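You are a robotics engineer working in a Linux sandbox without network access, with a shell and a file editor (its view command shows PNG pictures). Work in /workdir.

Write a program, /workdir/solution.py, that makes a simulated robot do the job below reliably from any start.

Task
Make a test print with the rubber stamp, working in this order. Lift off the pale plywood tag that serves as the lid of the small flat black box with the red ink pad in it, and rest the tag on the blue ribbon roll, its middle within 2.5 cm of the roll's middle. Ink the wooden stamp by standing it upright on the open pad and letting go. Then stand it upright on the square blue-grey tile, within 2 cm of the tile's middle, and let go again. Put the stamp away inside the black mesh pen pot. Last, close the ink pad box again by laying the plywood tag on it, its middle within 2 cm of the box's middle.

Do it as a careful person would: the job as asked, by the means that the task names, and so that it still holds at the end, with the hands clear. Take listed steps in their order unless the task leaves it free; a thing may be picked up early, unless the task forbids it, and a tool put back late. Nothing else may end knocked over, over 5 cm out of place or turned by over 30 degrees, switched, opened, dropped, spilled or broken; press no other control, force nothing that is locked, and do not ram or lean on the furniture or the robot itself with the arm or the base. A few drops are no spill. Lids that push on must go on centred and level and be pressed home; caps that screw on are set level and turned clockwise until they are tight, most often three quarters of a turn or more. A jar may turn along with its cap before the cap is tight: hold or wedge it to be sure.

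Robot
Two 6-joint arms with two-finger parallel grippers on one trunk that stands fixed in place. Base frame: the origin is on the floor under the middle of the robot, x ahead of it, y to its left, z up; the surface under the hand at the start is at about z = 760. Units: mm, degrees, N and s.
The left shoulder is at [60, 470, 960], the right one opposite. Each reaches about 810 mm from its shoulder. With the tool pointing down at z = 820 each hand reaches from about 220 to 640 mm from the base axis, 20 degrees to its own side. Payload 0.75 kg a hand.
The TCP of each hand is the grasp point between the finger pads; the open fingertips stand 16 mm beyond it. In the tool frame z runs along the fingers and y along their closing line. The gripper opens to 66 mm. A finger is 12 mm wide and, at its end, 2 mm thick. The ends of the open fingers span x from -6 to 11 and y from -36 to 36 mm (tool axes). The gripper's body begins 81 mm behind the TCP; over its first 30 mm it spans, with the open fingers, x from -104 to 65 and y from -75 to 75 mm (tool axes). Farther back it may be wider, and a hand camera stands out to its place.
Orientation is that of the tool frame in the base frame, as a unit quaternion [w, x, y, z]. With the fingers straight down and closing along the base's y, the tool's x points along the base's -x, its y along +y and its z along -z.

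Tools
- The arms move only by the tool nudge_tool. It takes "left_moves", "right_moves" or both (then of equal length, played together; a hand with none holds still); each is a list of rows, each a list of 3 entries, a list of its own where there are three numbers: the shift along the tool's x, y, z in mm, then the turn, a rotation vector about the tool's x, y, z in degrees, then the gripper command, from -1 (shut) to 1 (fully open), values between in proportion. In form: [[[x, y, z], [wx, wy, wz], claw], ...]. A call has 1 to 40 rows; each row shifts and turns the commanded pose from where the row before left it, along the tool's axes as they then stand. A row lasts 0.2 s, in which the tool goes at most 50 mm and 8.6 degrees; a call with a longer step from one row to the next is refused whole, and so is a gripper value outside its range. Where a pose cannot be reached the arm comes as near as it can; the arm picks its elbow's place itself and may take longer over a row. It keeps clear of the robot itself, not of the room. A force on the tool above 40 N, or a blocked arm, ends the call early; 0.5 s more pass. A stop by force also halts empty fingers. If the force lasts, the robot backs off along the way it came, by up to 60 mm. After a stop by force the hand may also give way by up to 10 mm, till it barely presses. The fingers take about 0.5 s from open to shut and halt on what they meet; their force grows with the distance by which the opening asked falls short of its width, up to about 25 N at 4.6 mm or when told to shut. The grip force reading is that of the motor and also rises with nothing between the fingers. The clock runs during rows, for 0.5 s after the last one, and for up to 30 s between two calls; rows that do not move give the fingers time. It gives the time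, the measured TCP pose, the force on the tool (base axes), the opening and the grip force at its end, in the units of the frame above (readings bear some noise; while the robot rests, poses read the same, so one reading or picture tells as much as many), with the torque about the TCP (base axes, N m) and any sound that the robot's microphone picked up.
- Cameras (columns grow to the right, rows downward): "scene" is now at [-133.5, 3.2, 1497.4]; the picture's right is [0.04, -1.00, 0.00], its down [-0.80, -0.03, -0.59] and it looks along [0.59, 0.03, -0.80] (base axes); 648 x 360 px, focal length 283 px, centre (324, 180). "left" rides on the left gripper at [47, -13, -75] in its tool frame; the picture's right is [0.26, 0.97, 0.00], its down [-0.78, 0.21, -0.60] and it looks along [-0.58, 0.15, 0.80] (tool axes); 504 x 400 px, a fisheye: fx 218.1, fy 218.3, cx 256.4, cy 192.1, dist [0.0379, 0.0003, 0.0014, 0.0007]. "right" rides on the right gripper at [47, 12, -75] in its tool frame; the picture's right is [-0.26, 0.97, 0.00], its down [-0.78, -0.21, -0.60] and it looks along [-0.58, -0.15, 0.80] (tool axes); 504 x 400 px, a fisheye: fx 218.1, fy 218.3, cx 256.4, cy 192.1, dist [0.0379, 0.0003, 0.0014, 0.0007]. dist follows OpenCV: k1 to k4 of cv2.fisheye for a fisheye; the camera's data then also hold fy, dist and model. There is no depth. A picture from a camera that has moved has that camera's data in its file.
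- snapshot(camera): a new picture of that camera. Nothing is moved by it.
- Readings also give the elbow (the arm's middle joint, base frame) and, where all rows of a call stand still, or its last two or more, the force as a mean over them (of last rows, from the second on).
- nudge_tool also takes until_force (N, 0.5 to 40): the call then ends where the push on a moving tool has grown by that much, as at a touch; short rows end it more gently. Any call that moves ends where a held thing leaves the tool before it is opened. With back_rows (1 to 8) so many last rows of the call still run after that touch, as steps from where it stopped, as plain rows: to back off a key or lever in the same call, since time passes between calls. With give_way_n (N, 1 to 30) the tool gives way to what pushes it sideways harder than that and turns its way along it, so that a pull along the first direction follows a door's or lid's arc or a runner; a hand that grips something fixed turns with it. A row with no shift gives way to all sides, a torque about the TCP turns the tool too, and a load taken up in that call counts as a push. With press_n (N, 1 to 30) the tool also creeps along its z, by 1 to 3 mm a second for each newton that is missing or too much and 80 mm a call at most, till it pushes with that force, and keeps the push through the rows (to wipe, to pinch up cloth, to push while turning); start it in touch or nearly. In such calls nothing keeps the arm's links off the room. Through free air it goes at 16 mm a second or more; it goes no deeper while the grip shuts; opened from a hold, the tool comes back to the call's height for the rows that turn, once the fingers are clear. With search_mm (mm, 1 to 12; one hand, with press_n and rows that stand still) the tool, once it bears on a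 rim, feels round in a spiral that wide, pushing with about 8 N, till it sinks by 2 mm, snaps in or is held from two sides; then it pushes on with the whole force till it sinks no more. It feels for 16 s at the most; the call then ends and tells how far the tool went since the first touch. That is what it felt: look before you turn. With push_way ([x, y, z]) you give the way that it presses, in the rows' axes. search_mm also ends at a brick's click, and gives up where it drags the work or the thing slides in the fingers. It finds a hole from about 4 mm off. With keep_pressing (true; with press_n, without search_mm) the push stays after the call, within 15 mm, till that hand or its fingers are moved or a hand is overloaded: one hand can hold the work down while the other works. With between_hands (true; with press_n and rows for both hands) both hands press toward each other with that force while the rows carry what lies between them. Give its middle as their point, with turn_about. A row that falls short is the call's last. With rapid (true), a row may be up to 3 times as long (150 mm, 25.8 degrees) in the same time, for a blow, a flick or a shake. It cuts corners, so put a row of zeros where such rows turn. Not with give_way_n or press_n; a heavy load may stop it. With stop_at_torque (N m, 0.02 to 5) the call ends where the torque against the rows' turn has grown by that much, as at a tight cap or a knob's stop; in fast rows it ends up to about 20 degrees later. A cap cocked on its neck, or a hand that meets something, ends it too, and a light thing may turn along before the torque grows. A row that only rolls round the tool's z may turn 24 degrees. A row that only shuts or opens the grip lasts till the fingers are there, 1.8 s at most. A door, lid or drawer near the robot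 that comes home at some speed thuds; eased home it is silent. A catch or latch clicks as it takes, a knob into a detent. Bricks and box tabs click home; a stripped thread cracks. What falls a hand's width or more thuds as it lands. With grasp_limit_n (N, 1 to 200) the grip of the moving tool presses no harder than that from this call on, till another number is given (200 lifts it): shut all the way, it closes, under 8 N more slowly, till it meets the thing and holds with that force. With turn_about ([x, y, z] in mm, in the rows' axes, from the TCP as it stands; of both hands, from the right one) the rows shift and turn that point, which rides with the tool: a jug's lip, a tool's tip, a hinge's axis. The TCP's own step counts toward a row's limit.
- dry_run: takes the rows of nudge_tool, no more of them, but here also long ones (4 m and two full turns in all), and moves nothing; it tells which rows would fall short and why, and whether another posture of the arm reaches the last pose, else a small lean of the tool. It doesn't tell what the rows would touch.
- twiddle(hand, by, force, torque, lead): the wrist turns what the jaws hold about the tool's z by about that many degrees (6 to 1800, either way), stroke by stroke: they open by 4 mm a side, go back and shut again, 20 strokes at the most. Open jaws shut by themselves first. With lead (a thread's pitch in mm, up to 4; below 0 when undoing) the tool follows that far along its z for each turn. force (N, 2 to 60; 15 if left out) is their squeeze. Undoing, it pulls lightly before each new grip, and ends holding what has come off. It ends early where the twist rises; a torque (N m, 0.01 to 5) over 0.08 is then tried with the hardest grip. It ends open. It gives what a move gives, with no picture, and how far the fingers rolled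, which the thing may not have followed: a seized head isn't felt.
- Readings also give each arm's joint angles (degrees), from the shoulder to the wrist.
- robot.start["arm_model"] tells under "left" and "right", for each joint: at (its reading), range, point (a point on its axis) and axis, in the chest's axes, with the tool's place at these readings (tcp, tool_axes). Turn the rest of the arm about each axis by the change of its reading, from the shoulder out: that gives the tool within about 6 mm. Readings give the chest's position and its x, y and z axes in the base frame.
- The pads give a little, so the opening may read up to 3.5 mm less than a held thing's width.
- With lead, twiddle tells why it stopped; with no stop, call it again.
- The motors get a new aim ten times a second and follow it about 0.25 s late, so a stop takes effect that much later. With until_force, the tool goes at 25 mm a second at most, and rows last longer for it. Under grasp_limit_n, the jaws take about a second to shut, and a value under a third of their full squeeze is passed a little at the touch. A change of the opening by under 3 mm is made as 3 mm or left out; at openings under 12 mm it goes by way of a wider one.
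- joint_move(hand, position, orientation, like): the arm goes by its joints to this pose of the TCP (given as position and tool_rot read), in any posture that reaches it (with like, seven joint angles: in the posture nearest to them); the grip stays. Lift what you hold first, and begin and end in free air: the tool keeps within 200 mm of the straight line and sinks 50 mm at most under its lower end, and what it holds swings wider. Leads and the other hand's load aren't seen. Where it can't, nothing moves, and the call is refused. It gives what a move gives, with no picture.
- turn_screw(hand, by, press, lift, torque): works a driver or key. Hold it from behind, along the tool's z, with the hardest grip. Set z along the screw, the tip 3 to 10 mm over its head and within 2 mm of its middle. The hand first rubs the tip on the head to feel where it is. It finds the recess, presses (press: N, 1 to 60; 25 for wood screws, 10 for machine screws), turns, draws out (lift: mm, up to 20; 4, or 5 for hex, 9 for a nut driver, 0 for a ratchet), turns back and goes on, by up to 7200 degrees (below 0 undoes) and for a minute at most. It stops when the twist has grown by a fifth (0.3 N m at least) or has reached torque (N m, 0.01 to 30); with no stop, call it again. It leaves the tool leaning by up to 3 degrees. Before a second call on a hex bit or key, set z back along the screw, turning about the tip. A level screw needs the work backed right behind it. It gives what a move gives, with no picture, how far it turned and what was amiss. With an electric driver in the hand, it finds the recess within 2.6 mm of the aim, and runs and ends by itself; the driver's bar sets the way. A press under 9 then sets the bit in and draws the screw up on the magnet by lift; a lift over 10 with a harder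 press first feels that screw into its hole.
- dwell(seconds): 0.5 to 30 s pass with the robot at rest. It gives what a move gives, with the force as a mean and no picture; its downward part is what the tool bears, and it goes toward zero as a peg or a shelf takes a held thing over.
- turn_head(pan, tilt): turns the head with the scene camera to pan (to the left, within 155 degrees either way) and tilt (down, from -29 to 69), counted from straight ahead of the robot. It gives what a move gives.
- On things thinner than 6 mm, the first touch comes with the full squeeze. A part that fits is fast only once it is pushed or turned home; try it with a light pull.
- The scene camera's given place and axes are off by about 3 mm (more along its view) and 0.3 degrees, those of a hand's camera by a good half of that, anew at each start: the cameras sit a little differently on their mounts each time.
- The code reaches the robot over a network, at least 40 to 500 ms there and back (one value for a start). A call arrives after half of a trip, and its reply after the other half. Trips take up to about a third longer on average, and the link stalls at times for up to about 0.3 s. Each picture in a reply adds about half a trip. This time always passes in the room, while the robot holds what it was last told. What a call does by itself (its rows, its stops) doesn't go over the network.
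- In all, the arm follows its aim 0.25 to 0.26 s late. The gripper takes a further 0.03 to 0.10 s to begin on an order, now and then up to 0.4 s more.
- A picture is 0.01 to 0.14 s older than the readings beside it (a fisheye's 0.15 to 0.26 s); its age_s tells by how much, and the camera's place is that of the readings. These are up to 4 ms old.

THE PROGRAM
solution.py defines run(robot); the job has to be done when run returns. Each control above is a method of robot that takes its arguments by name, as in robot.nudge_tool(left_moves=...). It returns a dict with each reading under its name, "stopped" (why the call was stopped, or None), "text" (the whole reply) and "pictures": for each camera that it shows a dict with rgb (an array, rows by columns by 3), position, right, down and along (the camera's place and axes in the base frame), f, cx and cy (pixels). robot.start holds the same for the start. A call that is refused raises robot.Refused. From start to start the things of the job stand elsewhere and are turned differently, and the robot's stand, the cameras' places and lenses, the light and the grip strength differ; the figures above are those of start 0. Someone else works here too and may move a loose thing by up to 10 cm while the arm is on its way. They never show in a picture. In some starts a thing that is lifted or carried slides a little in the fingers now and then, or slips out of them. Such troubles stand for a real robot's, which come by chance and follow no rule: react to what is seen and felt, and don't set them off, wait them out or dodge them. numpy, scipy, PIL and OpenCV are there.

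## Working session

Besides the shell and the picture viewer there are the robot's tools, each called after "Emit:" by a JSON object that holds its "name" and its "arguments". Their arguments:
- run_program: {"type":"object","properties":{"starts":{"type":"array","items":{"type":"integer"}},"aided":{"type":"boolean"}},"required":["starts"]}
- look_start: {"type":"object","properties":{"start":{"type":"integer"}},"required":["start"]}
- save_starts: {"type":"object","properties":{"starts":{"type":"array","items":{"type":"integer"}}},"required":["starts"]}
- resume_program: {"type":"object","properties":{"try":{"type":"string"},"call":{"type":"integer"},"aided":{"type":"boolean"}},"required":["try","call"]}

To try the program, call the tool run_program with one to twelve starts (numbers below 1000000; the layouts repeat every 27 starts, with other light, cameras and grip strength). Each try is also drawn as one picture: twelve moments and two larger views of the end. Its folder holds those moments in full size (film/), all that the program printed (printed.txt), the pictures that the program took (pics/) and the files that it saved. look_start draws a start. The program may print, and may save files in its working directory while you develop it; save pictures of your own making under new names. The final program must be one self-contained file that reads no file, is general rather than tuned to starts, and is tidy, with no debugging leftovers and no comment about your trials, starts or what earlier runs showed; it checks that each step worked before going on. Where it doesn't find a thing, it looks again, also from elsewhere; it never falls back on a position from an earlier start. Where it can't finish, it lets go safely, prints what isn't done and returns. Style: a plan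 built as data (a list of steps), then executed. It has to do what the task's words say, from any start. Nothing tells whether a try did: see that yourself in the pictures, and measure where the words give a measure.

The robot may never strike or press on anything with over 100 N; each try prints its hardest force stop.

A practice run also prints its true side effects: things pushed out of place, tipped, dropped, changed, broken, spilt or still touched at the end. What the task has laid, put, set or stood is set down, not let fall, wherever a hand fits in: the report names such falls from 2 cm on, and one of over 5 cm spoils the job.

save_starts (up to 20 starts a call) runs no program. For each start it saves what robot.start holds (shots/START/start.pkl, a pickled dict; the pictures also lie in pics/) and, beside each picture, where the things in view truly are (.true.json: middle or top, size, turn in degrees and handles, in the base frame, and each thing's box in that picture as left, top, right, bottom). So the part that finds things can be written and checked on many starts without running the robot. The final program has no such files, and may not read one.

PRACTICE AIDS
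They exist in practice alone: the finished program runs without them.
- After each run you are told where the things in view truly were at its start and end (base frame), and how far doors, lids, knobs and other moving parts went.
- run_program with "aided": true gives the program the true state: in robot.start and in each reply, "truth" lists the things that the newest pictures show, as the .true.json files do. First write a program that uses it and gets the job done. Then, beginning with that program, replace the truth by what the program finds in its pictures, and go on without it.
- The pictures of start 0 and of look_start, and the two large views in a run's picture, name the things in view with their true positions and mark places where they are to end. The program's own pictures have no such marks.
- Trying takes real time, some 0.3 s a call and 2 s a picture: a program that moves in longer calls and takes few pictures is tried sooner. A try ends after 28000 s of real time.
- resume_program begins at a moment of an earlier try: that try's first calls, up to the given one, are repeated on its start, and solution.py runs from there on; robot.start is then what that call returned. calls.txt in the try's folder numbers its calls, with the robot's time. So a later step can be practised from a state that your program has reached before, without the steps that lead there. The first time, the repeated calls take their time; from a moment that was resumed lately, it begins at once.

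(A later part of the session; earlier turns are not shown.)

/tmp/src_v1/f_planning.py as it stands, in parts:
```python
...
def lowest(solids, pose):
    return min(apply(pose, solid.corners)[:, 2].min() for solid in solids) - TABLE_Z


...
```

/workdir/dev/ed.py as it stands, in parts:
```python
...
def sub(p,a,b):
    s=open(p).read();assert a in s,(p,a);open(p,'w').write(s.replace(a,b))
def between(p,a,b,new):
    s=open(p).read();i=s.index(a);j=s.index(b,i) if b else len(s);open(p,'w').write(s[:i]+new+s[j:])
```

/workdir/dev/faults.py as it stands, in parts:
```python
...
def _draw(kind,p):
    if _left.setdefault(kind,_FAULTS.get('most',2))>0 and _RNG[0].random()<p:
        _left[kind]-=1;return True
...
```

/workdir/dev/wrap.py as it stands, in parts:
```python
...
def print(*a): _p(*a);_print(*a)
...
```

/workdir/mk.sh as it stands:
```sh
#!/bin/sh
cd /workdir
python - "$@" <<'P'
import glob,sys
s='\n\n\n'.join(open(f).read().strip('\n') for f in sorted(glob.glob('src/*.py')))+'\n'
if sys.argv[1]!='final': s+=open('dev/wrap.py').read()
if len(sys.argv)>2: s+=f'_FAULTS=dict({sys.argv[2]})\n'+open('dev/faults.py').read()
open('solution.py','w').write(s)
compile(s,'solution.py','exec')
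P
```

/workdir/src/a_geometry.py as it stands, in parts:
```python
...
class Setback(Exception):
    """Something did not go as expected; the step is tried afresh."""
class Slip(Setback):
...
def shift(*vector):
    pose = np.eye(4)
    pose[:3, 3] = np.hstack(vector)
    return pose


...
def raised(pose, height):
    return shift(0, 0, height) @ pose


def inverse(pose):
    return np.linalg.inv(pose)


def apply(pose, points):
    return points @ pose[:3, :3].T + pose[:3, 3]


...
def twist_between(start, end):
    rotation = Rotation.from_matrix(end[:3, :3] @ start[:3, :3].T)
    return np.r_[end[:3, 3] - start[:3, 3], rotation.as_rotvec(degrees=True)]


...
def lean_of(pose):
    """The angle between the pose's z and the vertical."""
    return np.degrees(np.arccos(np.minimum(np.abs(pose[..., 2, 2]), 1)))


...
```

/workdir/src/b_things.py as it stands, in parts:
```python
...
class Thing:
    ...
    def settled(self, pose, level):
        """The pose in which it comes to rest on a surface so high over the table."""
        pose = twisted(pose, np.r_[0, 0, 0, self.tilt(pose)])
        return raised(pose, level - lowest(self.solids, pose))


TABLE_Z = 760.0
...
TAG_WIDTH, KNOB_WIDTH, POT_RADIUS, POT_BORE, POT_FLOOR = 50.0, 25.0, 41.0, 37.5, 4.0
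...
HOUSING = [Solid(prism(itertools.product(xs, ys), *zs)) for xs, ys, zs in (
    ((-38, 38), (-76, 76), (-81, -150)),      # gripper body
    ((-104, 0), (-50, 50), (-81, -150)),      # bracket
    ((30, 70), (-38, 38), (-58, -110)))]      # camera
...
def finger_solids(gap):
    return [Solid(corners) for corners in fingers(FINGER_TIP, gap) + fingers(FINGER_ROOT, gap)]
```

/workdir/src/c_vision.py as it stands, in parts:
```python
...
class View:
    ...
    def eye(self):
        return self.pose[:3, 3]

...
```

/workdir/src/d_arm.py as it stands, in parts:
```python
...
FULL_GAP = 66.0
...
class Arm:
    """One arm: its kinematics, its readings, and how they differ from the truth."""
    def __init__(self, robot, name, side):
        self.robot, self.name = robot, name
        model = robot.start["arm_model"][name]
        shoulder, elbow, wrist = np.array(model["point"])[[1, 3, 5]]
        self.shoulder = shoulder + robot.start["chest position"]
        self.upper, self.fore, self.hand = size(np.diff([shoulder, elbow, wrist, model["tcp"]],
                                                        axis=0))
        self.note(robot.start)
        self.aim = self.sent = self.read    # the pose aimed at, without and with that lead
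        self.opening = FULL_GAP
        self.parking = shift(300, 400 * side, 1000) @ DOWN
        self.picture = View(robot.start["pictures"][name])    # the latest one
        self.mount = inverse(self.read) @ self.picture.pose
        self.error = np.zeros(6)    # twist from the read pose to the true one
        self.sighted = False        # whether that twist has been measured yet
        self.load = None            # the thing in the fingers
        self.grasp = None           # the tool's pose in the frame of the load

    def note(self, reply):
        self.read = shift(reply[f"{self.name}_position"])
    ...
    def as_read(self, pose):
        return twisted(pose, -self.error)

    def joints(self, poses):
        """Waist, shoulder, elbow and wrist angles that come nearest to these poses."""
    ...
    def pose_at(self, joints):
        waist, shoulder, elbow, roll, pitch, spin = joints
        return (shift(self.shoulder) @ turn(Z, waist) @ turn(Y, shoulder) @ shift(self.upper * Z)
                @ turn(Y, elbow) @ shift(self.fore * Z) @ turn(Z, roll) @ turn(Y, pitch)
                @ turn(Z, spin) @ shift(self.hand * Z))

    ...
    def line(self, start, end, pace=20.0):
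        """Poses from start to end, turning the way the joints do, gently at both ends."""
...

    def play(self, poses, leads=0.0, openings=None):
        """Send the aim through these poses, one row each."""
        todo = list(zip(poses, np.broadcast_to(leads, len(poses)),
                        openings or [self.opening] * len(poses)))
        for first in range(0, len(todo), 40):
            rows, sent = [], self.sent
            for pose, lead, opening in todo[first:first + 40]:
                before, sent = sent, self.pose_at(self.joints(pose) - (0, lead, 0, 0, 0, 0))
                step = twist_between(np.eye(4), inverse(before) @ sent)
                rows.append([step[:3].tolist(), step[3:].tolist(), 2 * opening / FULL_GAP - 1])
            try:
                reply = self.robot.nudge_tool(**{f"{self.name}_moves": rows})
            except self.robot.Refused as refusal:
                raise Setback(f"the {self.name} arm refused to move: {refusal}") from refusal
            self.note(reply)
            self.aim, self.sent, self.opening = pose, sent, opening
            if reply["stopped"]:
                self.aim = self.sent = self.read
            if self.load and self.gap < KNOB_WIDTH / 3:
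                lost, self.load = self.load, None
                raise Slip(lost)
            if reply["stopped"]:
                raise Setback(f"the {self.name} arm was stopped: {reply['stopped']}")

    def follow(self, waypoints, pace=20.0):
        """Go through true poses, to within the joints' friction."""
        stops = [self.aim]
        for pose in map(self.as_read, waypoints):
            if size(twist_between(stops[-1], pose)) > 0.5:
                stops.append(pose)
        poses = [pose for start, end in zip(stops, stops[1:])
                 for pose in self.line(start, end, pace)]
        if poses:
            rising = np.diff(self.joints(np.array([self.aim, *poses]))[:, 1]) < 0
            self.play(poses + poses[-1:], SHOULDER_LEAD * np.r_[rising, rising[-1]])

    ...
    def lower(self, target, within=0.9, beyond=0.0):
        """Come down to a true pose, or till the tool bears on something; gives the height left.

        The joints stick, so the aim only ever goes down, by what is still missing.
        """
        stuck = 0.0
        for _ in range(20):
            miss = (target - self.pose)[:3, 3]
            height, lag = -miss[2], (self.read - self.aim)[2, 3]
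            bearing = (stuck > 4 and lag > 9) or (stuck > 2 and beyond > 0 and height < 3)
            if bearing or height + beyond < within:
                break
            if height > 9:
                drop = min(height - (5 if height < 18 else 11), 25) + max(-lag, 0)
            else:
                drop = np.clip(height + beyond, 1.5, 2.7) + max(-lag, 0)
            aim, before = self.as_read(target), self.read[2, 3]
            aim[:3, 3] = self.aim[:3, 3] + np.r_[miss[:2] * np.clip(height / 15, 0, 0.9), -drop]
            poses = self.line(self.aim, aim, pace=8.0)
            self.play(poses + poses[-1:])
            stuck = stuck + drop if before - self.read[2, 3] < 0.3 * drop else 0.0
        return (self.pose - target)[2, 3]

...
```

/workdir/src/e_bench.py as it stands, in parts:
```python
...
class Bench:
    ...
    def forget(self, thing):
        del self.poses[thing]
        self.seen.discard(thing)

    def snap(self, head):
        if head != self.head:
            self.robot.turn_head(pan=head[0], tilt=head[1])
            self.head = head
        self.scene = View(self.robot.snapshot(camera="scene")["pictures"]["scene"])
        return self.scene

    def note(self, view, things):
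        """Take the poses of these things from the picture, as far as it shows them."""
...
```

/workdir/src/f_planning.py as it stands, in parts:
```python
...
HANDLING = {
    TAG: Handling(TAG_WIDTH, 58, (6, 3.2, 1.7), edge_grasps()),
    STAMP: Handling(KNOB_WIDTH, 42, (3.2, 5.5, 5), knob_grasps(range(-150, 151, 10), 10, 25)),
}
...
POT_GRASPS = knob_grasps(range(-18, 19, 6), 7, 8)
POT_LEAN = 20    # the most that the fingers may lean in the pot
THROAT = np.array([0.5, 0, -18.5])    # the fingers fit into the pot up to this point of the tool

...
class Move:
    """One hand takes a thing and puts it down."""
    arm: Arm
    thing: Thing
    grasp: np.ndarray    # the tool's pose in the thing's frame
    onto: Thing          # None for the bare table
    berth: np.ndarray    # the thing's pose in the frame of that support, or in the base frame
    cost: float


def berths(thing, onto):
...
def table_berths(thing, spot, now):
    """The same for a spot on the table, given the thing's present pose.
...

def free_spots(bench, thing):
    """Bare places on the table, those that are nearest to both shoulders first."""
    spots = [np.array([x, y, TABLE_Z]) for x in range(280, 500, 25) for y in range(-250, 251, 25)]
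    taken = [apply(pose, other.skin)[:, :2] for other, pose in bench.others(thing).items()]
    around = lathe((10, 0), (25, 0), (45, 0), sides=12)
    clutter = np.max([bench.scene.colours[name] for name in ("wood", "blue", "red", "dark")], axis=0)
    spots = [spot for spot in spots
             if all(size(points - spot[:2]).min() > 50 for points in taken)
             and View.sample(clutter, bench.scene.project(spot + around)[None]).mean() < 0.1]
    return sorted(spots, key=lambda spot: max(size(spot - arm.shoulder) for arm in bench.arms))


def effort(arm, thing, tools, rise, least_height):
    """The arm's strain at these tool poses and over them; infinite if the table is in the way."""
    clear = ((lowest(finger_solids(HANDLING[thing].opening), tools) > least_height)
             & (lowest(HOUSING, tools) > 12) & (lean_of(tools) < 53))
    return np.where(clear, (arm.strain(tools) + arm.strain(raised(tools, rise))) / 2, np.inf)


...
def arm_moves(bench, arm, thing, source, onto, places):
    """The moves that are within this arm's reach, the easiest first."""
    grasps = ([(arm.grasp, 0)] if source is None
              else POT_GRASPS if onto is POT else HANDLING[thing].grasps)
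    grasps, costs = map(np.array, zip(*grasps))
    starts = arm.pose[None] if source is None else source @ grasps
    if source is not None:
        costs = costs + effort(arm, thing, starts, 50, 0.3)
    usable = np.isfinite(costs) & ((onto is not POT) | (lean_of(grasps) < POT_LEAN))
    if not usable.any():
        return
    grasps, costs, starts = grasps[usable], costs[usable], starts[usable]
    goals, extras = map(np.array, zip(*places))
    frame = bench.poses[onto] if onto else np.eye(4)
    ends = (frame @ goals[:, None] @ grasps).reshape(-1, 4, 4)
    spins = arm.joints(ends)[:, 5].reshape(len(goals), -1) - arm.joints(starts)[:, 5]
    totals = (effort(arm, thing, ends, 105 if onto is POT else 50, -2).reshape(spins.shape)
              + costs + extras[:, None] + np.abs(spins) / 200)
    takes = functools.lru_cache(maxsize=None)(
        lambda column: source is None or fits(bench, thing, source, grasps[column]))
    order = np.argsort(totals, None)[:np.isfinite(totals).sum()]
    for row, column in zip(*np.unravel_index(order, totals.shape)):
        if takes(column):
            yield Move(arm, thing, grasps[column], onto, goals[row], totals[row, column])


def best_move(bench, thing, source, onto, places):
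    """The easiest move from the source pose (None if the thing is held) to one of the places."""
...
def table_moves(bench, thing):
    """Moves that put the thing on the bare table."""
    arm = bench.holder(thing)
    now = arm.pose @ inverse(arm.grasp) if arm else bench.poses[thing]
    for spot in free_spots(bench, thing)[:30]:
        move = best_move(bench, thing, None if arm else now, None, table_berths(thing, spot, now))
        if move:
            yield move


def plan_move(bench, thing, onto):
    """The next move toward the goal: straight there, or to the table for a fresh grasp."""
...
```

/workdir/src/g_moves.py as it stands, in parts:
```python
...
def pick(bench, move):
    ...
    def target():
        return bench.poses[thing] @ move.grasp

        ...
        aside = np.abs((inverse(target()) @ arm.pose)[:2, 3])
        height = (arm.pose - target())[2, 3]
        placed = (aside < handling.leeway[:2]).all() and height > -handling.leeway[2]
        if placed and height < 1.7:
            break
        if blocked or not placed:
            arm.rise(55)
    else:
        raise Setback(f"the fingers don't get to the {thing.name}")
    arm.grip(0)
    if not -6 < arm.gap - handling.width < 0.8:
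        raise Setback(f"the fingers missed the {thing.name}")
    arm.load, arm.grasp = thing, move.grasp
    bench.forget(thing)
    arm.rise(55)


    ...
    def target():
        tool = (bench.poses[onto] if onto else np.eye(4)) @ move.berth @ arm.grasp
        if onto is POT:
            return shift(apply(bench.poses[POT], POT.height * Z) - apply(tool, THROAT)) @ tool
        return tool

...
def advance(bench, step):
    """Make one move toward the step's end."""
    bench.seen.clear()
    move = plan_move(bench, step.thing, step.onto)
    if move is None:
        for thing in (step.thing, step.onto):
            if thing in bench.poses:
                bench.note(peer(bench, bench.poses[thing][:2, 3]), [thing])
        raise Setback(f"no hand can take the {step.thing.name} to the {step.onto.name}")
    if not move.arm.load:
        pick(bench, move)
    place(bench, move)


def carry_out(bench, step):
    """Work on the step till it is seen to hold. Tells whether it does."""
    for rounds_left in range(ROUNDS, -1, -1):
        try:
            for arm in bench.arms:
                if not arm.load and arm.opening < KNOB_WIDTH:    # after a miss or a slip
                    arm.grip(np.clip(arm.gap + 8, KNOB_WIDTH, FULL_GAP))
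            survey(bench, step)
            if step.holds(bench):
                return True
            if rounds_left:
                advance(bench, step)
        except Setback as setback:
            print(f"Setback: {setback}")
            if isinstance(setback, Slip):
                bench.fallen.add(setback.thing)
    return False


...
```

```bash
cd /workdir && cat dev/ed.py dev/t17.py && cp -r src dev/src_v2 && python - <<'E'
exec(open('dev/ed.py').read())
sub('src/d_arm.py','''        self.grasp = None           # the tool's pose in the frame of the load
''','''        self.grasp = None           # the tool's pose in the frame of the load
        self.barred = []            # tool poses that have proved unworkable
''')
s=open('src/d_arm.py').read()
a=s.index('    def play(self');b=s.index('    def follow(self')
s=s[:a]+'''    def rows(self, poses, openings):
        """The argument of a call that sends the arm through these poses, one row each."""
        steps = [twist_between(np.eye(4), inverse(before) @ after)
                 for before, after in zip([self.sent, *poses], poses)]
        return {f"{self.name}_moves": [
            [step[:3].tolist(), step[3:].tolist(), 2 * opening / FULL_GAP - 1]
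            for step, opening in zip(steps, openings)]}

    def reaches(self, poses):
        """Whether the robot itself finds that the arm can go through these poses."""
        reply = self.robot.dry_run(**self.rows(poses, itertools.repeat(self.opening)))
        return "fall short" not in reply["text"]

    def bar(self, pose, reason):
        """Keep plans away from this pose; gives the setback to raise."""
        self.barred.append(pose)
        return Setback(reason)

    def play(self, poses, leads=0.0, openings=None):
        """Send the aim through these poses, each with its lead of the shoulder and its opening."""
        sent = [self.pose_at(self.joints(pose) - (0, lead, 0, 0, 0, 0))
                for pose, lead in zip(poses, np.broadcast_to(leads, len(poses)))]
        openings = openings or [self.opening] * len(poses)
        for first in range(0, len(poses), 40):
            part = slice(first, first + 40)
            try:
                reply = self.robot.nudge_tool(**self.rows(sent[part], openings[part]))
            except self.robot.Refused as refusal:
                raise Setback(f"the {self.name} arm refused to move: {refusal}") from refusal
            self.note(reply)
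            self.aim, self.sent, self.opening = poses[part][-1], sent[part][-1], openings[part][-1]
            halted = reply["stopped"] or ("out of reach" in reply["text"] and "out of reach")
            if halted:
                self.aim = self.sent = self.read
            if self.load and self.gap < KNOB_WIDTH / 3:
                lost, self.load = self.load, None
                raise Slip(lost)
            if halted:
                raise Setback(f"the {self.name} arm was stopped: {halted}")

'''+s[b:]
open('src/d_arm.py','w').write(s)
sub('src/d_arm.py','''            poses = self.line(self.aim, aim, pace=8.0)
''','''            poses = self.line(self.aim, aim, pace=8.0)
            if not self.reaches(poses):
                raise self.bar(target, f"the {self.name} arm can't get any lower")
''')
sub('src/f_planning.py','''    berth: np.ndarray    # the thing's pose in the frame of that support, or in the base frame
    cost: float
''','''    berth: np.ndarray    # the thing's pose in the frame of that support, or in the base frame
    tools: tuple         # the tool's poses where it takes and where it leaves the thing
    cost: float
''')
sub('src/f_planning.py','''    """The arm's strain at these tool poses and over them; infinite if the table is in the way."""
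    clear = ((lowest(finger_solids(HANDLING[thing].opening), tools) > least_height)
             & (lowest(HOUSING, tools) > 12) & (lean_of(tools) < 53))
    return np.where(clear, (arm.strain(tools) + arm.strain(raised(tools, rise))) / 2, np.inf)
''','''    """How hard it is for the arm to work at these tool poses; infinite where it can't."""
    clear = ((lowest(finger_solids(HANDLING[thing].opening), tools) > least_height)
             & (lowest(HOUSING, tools) > 12) & (lean_of(tools) < 53))
    for barred in arm.barred:
        clear &= np.linalg.norm((tools - barred) * (40, 40, 40, 1), axis=(1, 2)) > 22
    crowding = np.maximum(STAND_CLEAR_X - (tools @ shift(-90 * Z))[:, 0, 3], 0) ** 2 / 200
    strain = (arm.strain(tools) + arm.strain(raised(tools, rise))) / 2
    return np.where(clear, strain + crowding, np.inf)
''')
sub('src/f_planning.py','''THROAT = np''','''STAND_CLEAR_X = 265    # nearer than this, a low gripper body comes close to the robot's stand
THROAT = np''')
sub('src/f_planning.py','''            yield Move(arm, thing, grasps[column], onto, goals[row], totals[row, column])
''','''            tools = starts[column], ends[row * len(grasps) + column]
            yield Move(arm, thing, grasps[column], onto, goals[row], tools, totals[row, column])
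''')
s=open('src/f_planning.py').read().rstrip('\n')+'''


def choose_move(bench, thing, onto):
    """Plan afresh till the robot confirms that the arm reaches both ends of the move."""
    for _ in range(15):
        move = plan_move(bench, thing, onto)
        if move is None:
            break
        arm = move.arm
        beyond = [tool for tool in move.tools[bool(arm.load):] if not arm.reaches(
            [arm.parking, *arm.line(arm.parking, raised(arm.as_read(tool), -8))[::-5][::-1]])]
        if not beyond:
            return move
        arm.barred += beyond
    return None
'''
open('src/f_planning.py','w').write(s)
sub('src/g_moves.py','''        raise Setback(f"the fingers don't get to the {thing.name}")''','''        raise arm.bar(target(), f"the fingers don't get to the {thing.name}")''')
sub('src/g_moves.py','''        raise Setback(f"the fingers missed the {thing.name}")''','''        raise arm.bar(target(), f"the fingers missed the {thing.name}")''')
sub('src/g_moves.py','''    move = plan_move(bench, step.thing, step.onto)
    if move is None:
''','''    move = choose_move(bench, step.thing, step.onto)
    if move is None:
        bench.unbar()
''')
sub('src/g_moves.py','''    """Work on the step till it is seen to hold. Tells whether it does."""
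''','''    """Work on the step till it is seen to hold. Tells whether it does."""
    bench.unbar()
''')
sub('src/e_bench.py','''    def snap(self, head):''','''    def unbar(self):
        for arm in self.arms:
            arm.barred.clear()

    def snap(self, head):''')
E
```

```text
import re
def sub(p,a,b):
    s=open(p).read();assert a in s,(p,a);open(p,'w').write(s.replace(a,b))
def between(p,a,b,new):
    s=open(p).read();i=s.index(a);j=s.index(b,i) if b else len(s);open(p,'w').write(s[:i]+new+s[j:])
exec(open('dev/lib.py').read())
class R:
    def __init__(s,st): s.start=st
def overlap(b,t,P,but=()):
    return min(o.distance(apply(inverse(Q)@P,t.skin)*(1,1,0)+(0,0,2)).min() for o,Q in b.others(t,*but).items() if o is not TAG or Q[2,3]<765)
def solve(b,steps):
    out=[]
    for step in steps:
        for k in range(5):
            m=plan_move(b,step.thing,step.onto)
            if not m: return False,out+[f'NONE {step.thing.name}->{step.onto.name}']
            g=(b.poses[m.onto] if m.onto else np.eye(4))@m.berth;out.append(f"{m.arm.name[0]}{'' if m.onto else '*'}c{m.cost:.0f}p{lean_of(m.grasp):.0f}l{lean_of(g):.0f}")
            b.poses[step.thing]=step.thing.settled(g,m.onto.height if m.onto and m.onto is not POT else 0)
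            if m.onto: break
        else: return False,out+['LOOP']
    return True,out
mode=sys.argv[1];rng=np.random.default_rng(1);n=bad=0;tm=0
for rep in range(int(sys.argv[2])):
  for s in range(27):
    st=start(s);b=Bench(R(st));b.poses=truth(s);b.scene=View(st['pictures']['scene']);steps=PLAN
    b.scene.colours={k:v*0 for k,v in b.scene.colours.items()}
    if mode=='move':
        t=[ROLL,TILE,POT,BOX,STAMP][rng.integers(5)]
        while 1:
            a=rng.random()*6.283;d=rng.uniform(40,100)*np.array([np.cos(a),np.sin(a),0]);P=twisted(b.poses[t],np.r_[d,0,0,rng.uniform(-25,25)])
            if overlap(b,t,P)>8 and P[0,3]>230: break
        if t is BOX: b.poses[TAG]=raised(P,15)
        b.poses[t]=P
    else:
        t=TAG if mode=='tag' else STAMP;i=[0,4][rng.integers(2)] if t is TAG else rng.integers(1,4)
        A=b.poses[[BOX,STAMP,BOX,TILE,ROLL][i]][:2,3];B=b.poses[PLAN[i].onto][:2,3]
        if i: b.poses[TAG]=raised(b.poses[ROLL]@turn(Z,rng.uniform(0,360)),25)
        if i==4: del b.poses[STAMP]
        while 1:
            xy=A+(B-A)*rng.random()+rng.normal(size=2)*30
            P=shift(xy,TABLE_Z)@turn(Z,rng.uniform(0,360))@t.rests[{'tag':0,'side':10,'end':30,'up':0}[mode]]
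            if overlap(b,t,P)>1 and P[0,3]>220: break
        b.poses[t]=P;steps=PLAN[i:i+1]
    room=overlap(b,t,P);t0=time.time();ok,out=solve(b,steps);n+=1;bad+=not ok;tm=max(tm,time.time()-t0)
    if not ok or len(sys.argv)>3: print(s,t.name,P[:2,3].round(),'z',P[:3,2].round(1),f'room {room:.0f} {time.time()-t0:.1f}s',' '.join(out))
print(mode,bad,'of',n,'fail; slowest',tm)
```

```bash
cd /workdir && python - <<'E'
exec(open('dev/ed.py').read())
between('src/f_planning.py','        arm = move.arm\n        beyond','        if not beyond','''        beyond = [tool for tool in move.tools[bool(move.arm.load):] if not move.arm.gets_to(tool)]
''')
sub('src/f_planning.py','        arm.barred += beyond','        move.arm.barred += beyond')
sub('src/d_arm.py','''    def bar(self''','''    def gets_to(self, pose):
        """The same for coming down to a true pose, with the aim a little below it."""
        pose = self.as_read(pose)
        return self.reaches([*self.line(self.aim, raised(pose, 50))[::-5][::-1], raised(pose, -8)])

    def bar(self''')
sub('dev/t17.py','m=plan_move(b,step.thing,step.onto)','m=choose_move(b,step.thing,step.onto);b.unbar()')
sub('dev/t17.py','def overlap(','''NDRY=[0,0]
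def _gets(s,T):
    T=raised(T,-8);NDRY[0]+=1
    d=lambda P,r:(lambda c:np.hypot(np.maximum(c[:,0]-108,0),np.maximum(c[:,2]-741.7,0)).min()-r)(apply(T,np.array(P)))
    ok=min(d([[-102,0,-147.7]],127.7),d([[3.8,y,-49.6] for y in (-39,0,39)],139.2))>0;NDRY[1]+=not ok
    return ok
Arm.gets_to=_gets
def overlap(''')
sub('dev/t17.py',"'fail; slowest',tm)","'fail; slowest',tm,'dry',NDRY)")
E
nproc; (python dev/t17.py move 3 > v/m.txt &  python dev/t17.py tag 3 > v/t.txt & python dev/t17.py side 2 > v/s.txt & python dev/t17.py end 2 > v/e.txt & python dev/t17.py up 2 > v/u.txt & wait); cat v/m.txt v/t.txt v/s.txt v/e.txt v/u.txt
```

```text
2
23 ink pad box [493.  -8.] z [0. 0. 1.] room 10 8.6s NONE tag->ribbon roll
move 1 of 81 fail; slowest 8.587192296981812 dry [948, 0]
24 tag [336.  -4.] z [0. 0. 1.] room 4 23.1s NONE tag->ribbon roll
26 tag [227.  78.] z [0. 0. 1.] room 17 9.5s NONE tag->ribbon roll
tag 2 of 81 fail; slowest 23.05857014656067 dry [180, 11]
2 stamp [376.  18.] z [1.  0.2 0. ] room 13 3.2s NONE stamp->pen pot
4 stamp [482. -40.] z [ 1.  -0.3  0. ] room 8 43.1s r*c46p60l90 r*c44p70l90 r*c44p70l90 r*c44p70l90 r*c44p70l90 LOOP
6 stamp [437. 121.] z [-0.9  0.4  0. ] room 36 2.9s NONE stamp->pen pot
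17 stamp [495. -33.] z [0.6 0.8 0. ] room 1 41.7s r*c46p60l90 l*c43p60l90 l*c43p60l90 l*c43p60l90 l*c43p60l90 LOOP
25 stamp [335.  -3.] z [1.  0.1 0. ] room 3 3.7s NONE stamp->ink pad box
26 stamp [466.   1.] z [ 0.7 -0.7  0. ] room 5 18.5s l*c46p60l90 r*c44p60l90 r*c44p70l90 r*c44p70l90 r*c44p70l90 LOOP
4 stamp [358. -51.] z [0.1 1.  0. ] room 7 2.1s NONE stamp->tile
8 stamp [439. 123.] z [-0.9 -0.5  0. ] room 6 1.8s NONE stamp->pen pot
18 stamp [ 380. -105.] z [ 1.  -0.3  0. ] room 5 1.6s NONE stamp->tile
side 9 of 54 fail; slowest 43.12749409675598 dry [332, 80]
2 stamp [427.  31.] z [ 0.3  0.9 -0.3] room 20 3.8s NONE stamp->pen pot
3 stamp [ 517. -112.] z [ 0.9 -0.2 -0.3] room 34 37.7s r*c47p40l71 l*c45p50l71 l*c45p50l71 l*c45p50l71 l*c45p50l71 LOOP
4 stamp [499. -71.] z [ 0.3  0.9 -0.3] room 18 22.9s r*c47p40l71 r*c45p50l71 r*c45p50l71 r*c45p50l71 r*c45p50l71 LOOP
8 stamp [448.   9.] z [-0.3  0.9 -0.3] room 16 7.1s l*c45p80l71 l*c45p80l71 l*c45p80l71 l*c45p80l71 l*c45p80l71 LOOP
9 stamp [402. -21.] z [ 0.9  0.2 -0.3] room 17 37.5s r*c47p40l71 r*c45p40l71 r*c45p40l71 r*c45p40l71 r*c45p40l71 LOOP
10 stamp [ 444. -189.] z [-0.9 -0.4 -0.3] room 44 44.3s r*c45p40l71 r*c45p40l71 r*c45p40l71 r*c45p40l71 r*c45p40l71 LOOP
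14 stamp [509. -70.] z [-0.7 -0.6 -0.3] room 6 0.6s NONE stamp->tile
21 stamp [374. -47.] z [ 0.9  0.3 -0.3] room 37 22.1s r*c47p60l71 r*c45p40l71 r*c45p40l71 r*c45p40l71 r*c45p40l71 LOOP
26 stamp [465.  97.] z [-0.9  0.1 -0.3] room 3 0.8s NONE stamp->pen pot
0 stamp [ 493. -165.] z [-0.9  0.1 -0.3] room 16 0.8s NONE stamp->tile
2 stamp [ 469. -140.] z [-0.6  0.8 -0.3] room 6 1.3s NONE stamp->tile
3 stamp [ 518. -141.] z [ 0.2  0.9 -0.3] room 16 11.1s r*c47p50l71 l*c45p40l71 l*c45p40l71 l*c45p40l71 l*c45p40l71 LOOP
4 stamp [503. -27.] z [ 0.2  0.9 -0.3] room 14 5.1s r*c47p30l71 l*c46p50l71 l*c46p50l71 l*c46p50l71 l*c46p50l71 LOOP
6 stamp [ 372. -135.] z [ 0.5 -0.8 -0.3] room 7 0.9s NONE stamp->tile
10 stamp [ 523. -155.] z [-0.5  0.8 -0.3] room 9 0.9s NONE stamp->tile
17 stamp [ 346. -112.] z [ 0.3  0.9 -0.3] room 11 1.0s NONE stamp->ink pad box
19 stamp [382. -55.] z [ 0.9 -0.  -0.3] room 12 0.9s NONE stamp->ink pad box
21 stamp [433. 129.] z [-0.9  0.3 -0.3] room 35 5.8s l*c46p70l71 r*c46p40l71 r*c45p50l71 r*c45p50l71 r*c45p50l71 LOOP
22 stamp [335. -28.] z [ 0.6  0.7 -0.3] room 17 2.8s r*c47p60l71 l*c45p80l71 l*c45p80l71 l*c45p80l71 l*c45p80l71 LOOP
end 19 of 54 fail; slowest 44.31724762916565 dry [498, 127]
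up 0 of 54 fail; slowest 3.506612539291382 dry [124, 0]
```

```bash
cd /workdir && python - <<'E'
exec(open('dev/ed.py').read())
sub('src/f_planning.py','''def free_spots(bench, thing):
    """Bare places on the table, those that are nearest to both shoulders first."""
    spots = [np.array([x, y, TABLE_Z]) for x in range(280, 500, 25) for y in range(-250, 251, 25)]
''','''def free_spots(bench, thing, nearest):
    """Bare places from this x on, those that are nearest to both shoulders first."""
    spots = [np.array([x, y, TABLE_Z]) for x in range(nearest, 530, 25)
             for y in range(-250, 251, 25)]
''')
sub('src/f_planning.py','''    """Moves that put the thing on the bare table."""''','''    """Moves that put the thing on the bare table. A lying one needs room for a slanting hand."""''')
sub('src/f_planning.py','''free_spots(bench, thing)[:30]''','''free_spots(bench, thing, 380 if lean_of(now) > 45 else 280)[:30]''')
E
(python dev/t17.py side 2 > v/s.txt & python dev/t17.py end 2 > v/e.txt & wait); cat v/s.txt v/e.txt
```

```text
2 stamp [376.  18.] z [1.  0.2 0. ] room 13 1.0s NONE stamp->pen pot
6 stamp [437. 121.] z [-0.9  0.4  0. ] room 36 1.2s NONE stamp->pen pot
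8 stamp [415.  23.] z [0.9 0.4 0. ] room 20 7.4s l*c46p80l90 l*c43p80l90 l*c43p80l90 l*c43p80l90 l*c43p80l90 LOOP
25 stamp [335.  -3.] z [1.  0.1 0. ] room 3 1.2s NONE stamp->ink pad box
26 stamp [466.   1.] z [ 0.7 -0.7  0. ] room 5 4.1s l*c98p50l90 l*c100p50l90 l*c100p50l90 l*c100p50l90 l*c100p50l90 LOOP
4 stamp [358. -51.] z [0.1 1.  0. ] room 7 1.5s NONE stamp->tile
8 stamp [439. 123.] z [-0.9 -0.5  0. ] room 6 1.4s NONE stamp->pen pot
18 stamp [ 380. -105.] z [ 1.  -0.3  0. ] room 5 0.6s NONE stamp->tile
23 stamp [ 478. -150.] z [0.2 1.  0. ] room 8 4.2s r*c45p60l90 r*c44p60l90 r*c44p60l90 r*c44p60l90 r*c44p60l90 LOOP
side 9 of 54 fail; slowest 7.365460157394409 dry [198, 8]
2 stamp [427.  31.] z [ 0.3  0.9 -0.3] room 20 1.2s NONE stamp->pen pot
8 stamp [448.   9.] z [-0.3  0.9 -0.3] room 16 4.2s l*c45p80l71 l*c45p80l71 l*c45p80l71 l*c45p80l71 l*c45p80l71 LOOP
14 stamp [509. -70.] z [-0.7 -0.6 -0.3] room 6 0.5s NONE stamp->tile
26 stamp [465.  97.] z [-0.9  0.1 -0.3] room 3 0.6s NONE stamp->pen pot
0 stamp [ 493. -165.] z [-0.9  0.1 -0.3] room 16 0.7s NONE stamp->tile
2 stamp [ 469. -140.] z [-0.6  0.8 -0.3] room 6 1.5s NONE stamp->tile
6 stamp [ 372. -135.] z [ 0.5 -0.8 -0.3] room 7 0.7s NONE stamp->tile
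9 stamp [390.  96.] z [-0.9  0.2 -0.3] room 1 4.3s l*c45p50l71 l*c45p60l71 l*c45p60l71 l*c45p60l71 l*c45p60l71 LOOP
10 stamp [ 523. -155.] z [-0.5  0.8 -0.3] room 9 0.9s NONE stamp->tile
17 stamp [ 346. -112.] z [ 0.3  0.9 -0.3] room 11 0.9s NONE stamp->ink pad box
19 stamp [382. -55.] z [ 0.9 -0.  -0.3] room 12 0.9s NONE stamp->ink pad box
end 11 of 54 fail; slowest 4.3194427490234375 dry [234, 9]
```

```bash
cd /workdir && python - <<'E'
exec(open('dev/ed.py').read())
between('src/f_planning.py','    relays = []\n','    return min(relays','''    relays = []
    for first in itertools.islice(table_moves(bench, thing), 10):
        rest = thing.settled(first.berth, 0)
        second = best_move(bench, thing, rest, onto, places)
        if not second and source is not None and lean_of(source) > 45:    # at least get it upright
            second = best_move(bench, thing, rest, None, table_berths(thing, rest[:3, 3], rest))
        if second:
            relays.append((first.cost + second.cost + 20 * (second.onto is None), first))
''')
E
(python dev/t17.py side 4 > v/s.txt & python dev/t17.py end 2 > v/e.txt & wait); cat v/s.txt v/e.txt
```

```text
2 stamp [376.  18.] z [1.  0.2 0. ] room 13 1.0s NONE stamp->pen pot
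6 stamp [437. 121.] z [-0.9  0.4  0. ] room 36 1.0s NONE stamp->pen pot
25 stamp [335.  -3.] z [1.  0.1 0. ] room 3 1.1s NONE stamp->ink pad box
26 stamp [466.   1.] z [ 0.7 -0.7  0. ] room 5 3.8s l*c98p50l90 l*c100p50l90 l*c100p50l90 l*c100p50l90 l*c100p50l90 LOOP
4 stamp [358. -51.] z [0.1 1.  0. ] room 7 1.7s NONE stamp->tile
8 stamp [439. 123.] z [-0.9 -0.5  0. ] room 6 1.7s NONE stamp->pen pot
18 stamp [ 380. -105.] z [ 1.  -0.3  0. ] room 5 0.6s NONE stamp->tile
0 stamp [360. -63.] z [0.9 0.3 0. ] room 2 0.8s NONE stamp->pen pot
7 stamp [228. -76.] z [-0.2 -1.   0. ] room 55 7.4s NONE stamp->ink pad box
8 stamp [ 543. -120.] z [-1.  -0.3  0. ] room 2 0.5s NONE stamp->tile
23 stamp [ 451. -122.] z [0.8 0.6 0. ] room 5 0.4s NONE stamp->pen pot
4 stamp [528.  11.] z [-0.6  0.8  0. ] room 11 0.3s NONE stamp->tile
12 stamp [ 326. -185.] z [0.6 0.8 0. ] room 13 0.5s NONE stamp->ink pad box
26 stamp [490. 108.] z [-1. -0.  0.] room 3 0.4s NONE stamp->tile
side 14 of 108 fail; slowest 7.366499900817871 dry [374, 20]
2 stamp [427.  31.] z [ 0.3  0.9 -0.3] room 20 1.3s NONE stamp->pen pot
14 stamp [509. -70.] z [-0.7 -0.6 -0.3] room 6 0.4s NONE stamp->tile
26 stamp [465.  97.] z [-0.9  0.1 -0.3] room 3 0.8s NONE stamp->pen pot
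0 stamp [ 493. -165.] z [-0.9  0.1 -0.3] room 16 0.9s NONE stamp->tile
2 stamp [ 469. -140.] z [-0.6  0.8 -0.3] room 6 1.5s NONE stamp->tile
6 stamp [ 372. -135.] z [ 0.5 -0.8 -0.3] room 7 1.0s NONE stamp->tile
10 stamp [ 523. -155.] z [-0.5  0.8 -0.3] room 9 0.7s NONE stamp->tile
17 stamp [ 346. -112.] z [ 0.3  0.9 -0.3] room 11 1.2s NONE stamp->ink pad box
19 stamp [382. -55.] z [ 0.9 -0.  -0.3] room 12 1.4s NONE stamp->ink pad box
end 9 of 54 fail; slowest 4.596640586853027 dry [226, 9]
```

```bash
cd /workdir && cat >> dev/faults.py <<'E'
if _FAULTS.get('potpitch'): POT_GRASPS[:]=[(g,c) for g,c in POT_GRASPS if lean_of(g)>15]
if _FAULTS.get('blind'):
    _find=find;_blind=[];_pick2=pick
    def find(v,t,*a): return None if t in _blind else _find(v,t,*a)
    def pick(b,m):
        _pick2(b,m)
        if m.onto and _draw('blind',_FAULTS['blind']):
            _blind.append(m.onto);b.forget(m.onto);print('(practice: blind to',m.onto.name,')');raise Setback('practice')
E
./mk.sh dev "tag=0.15,stamp=0.2,topple=1.0,move=0.1,slide=0.2,most=1,potpitch=1"
```

```text
(no output)
```

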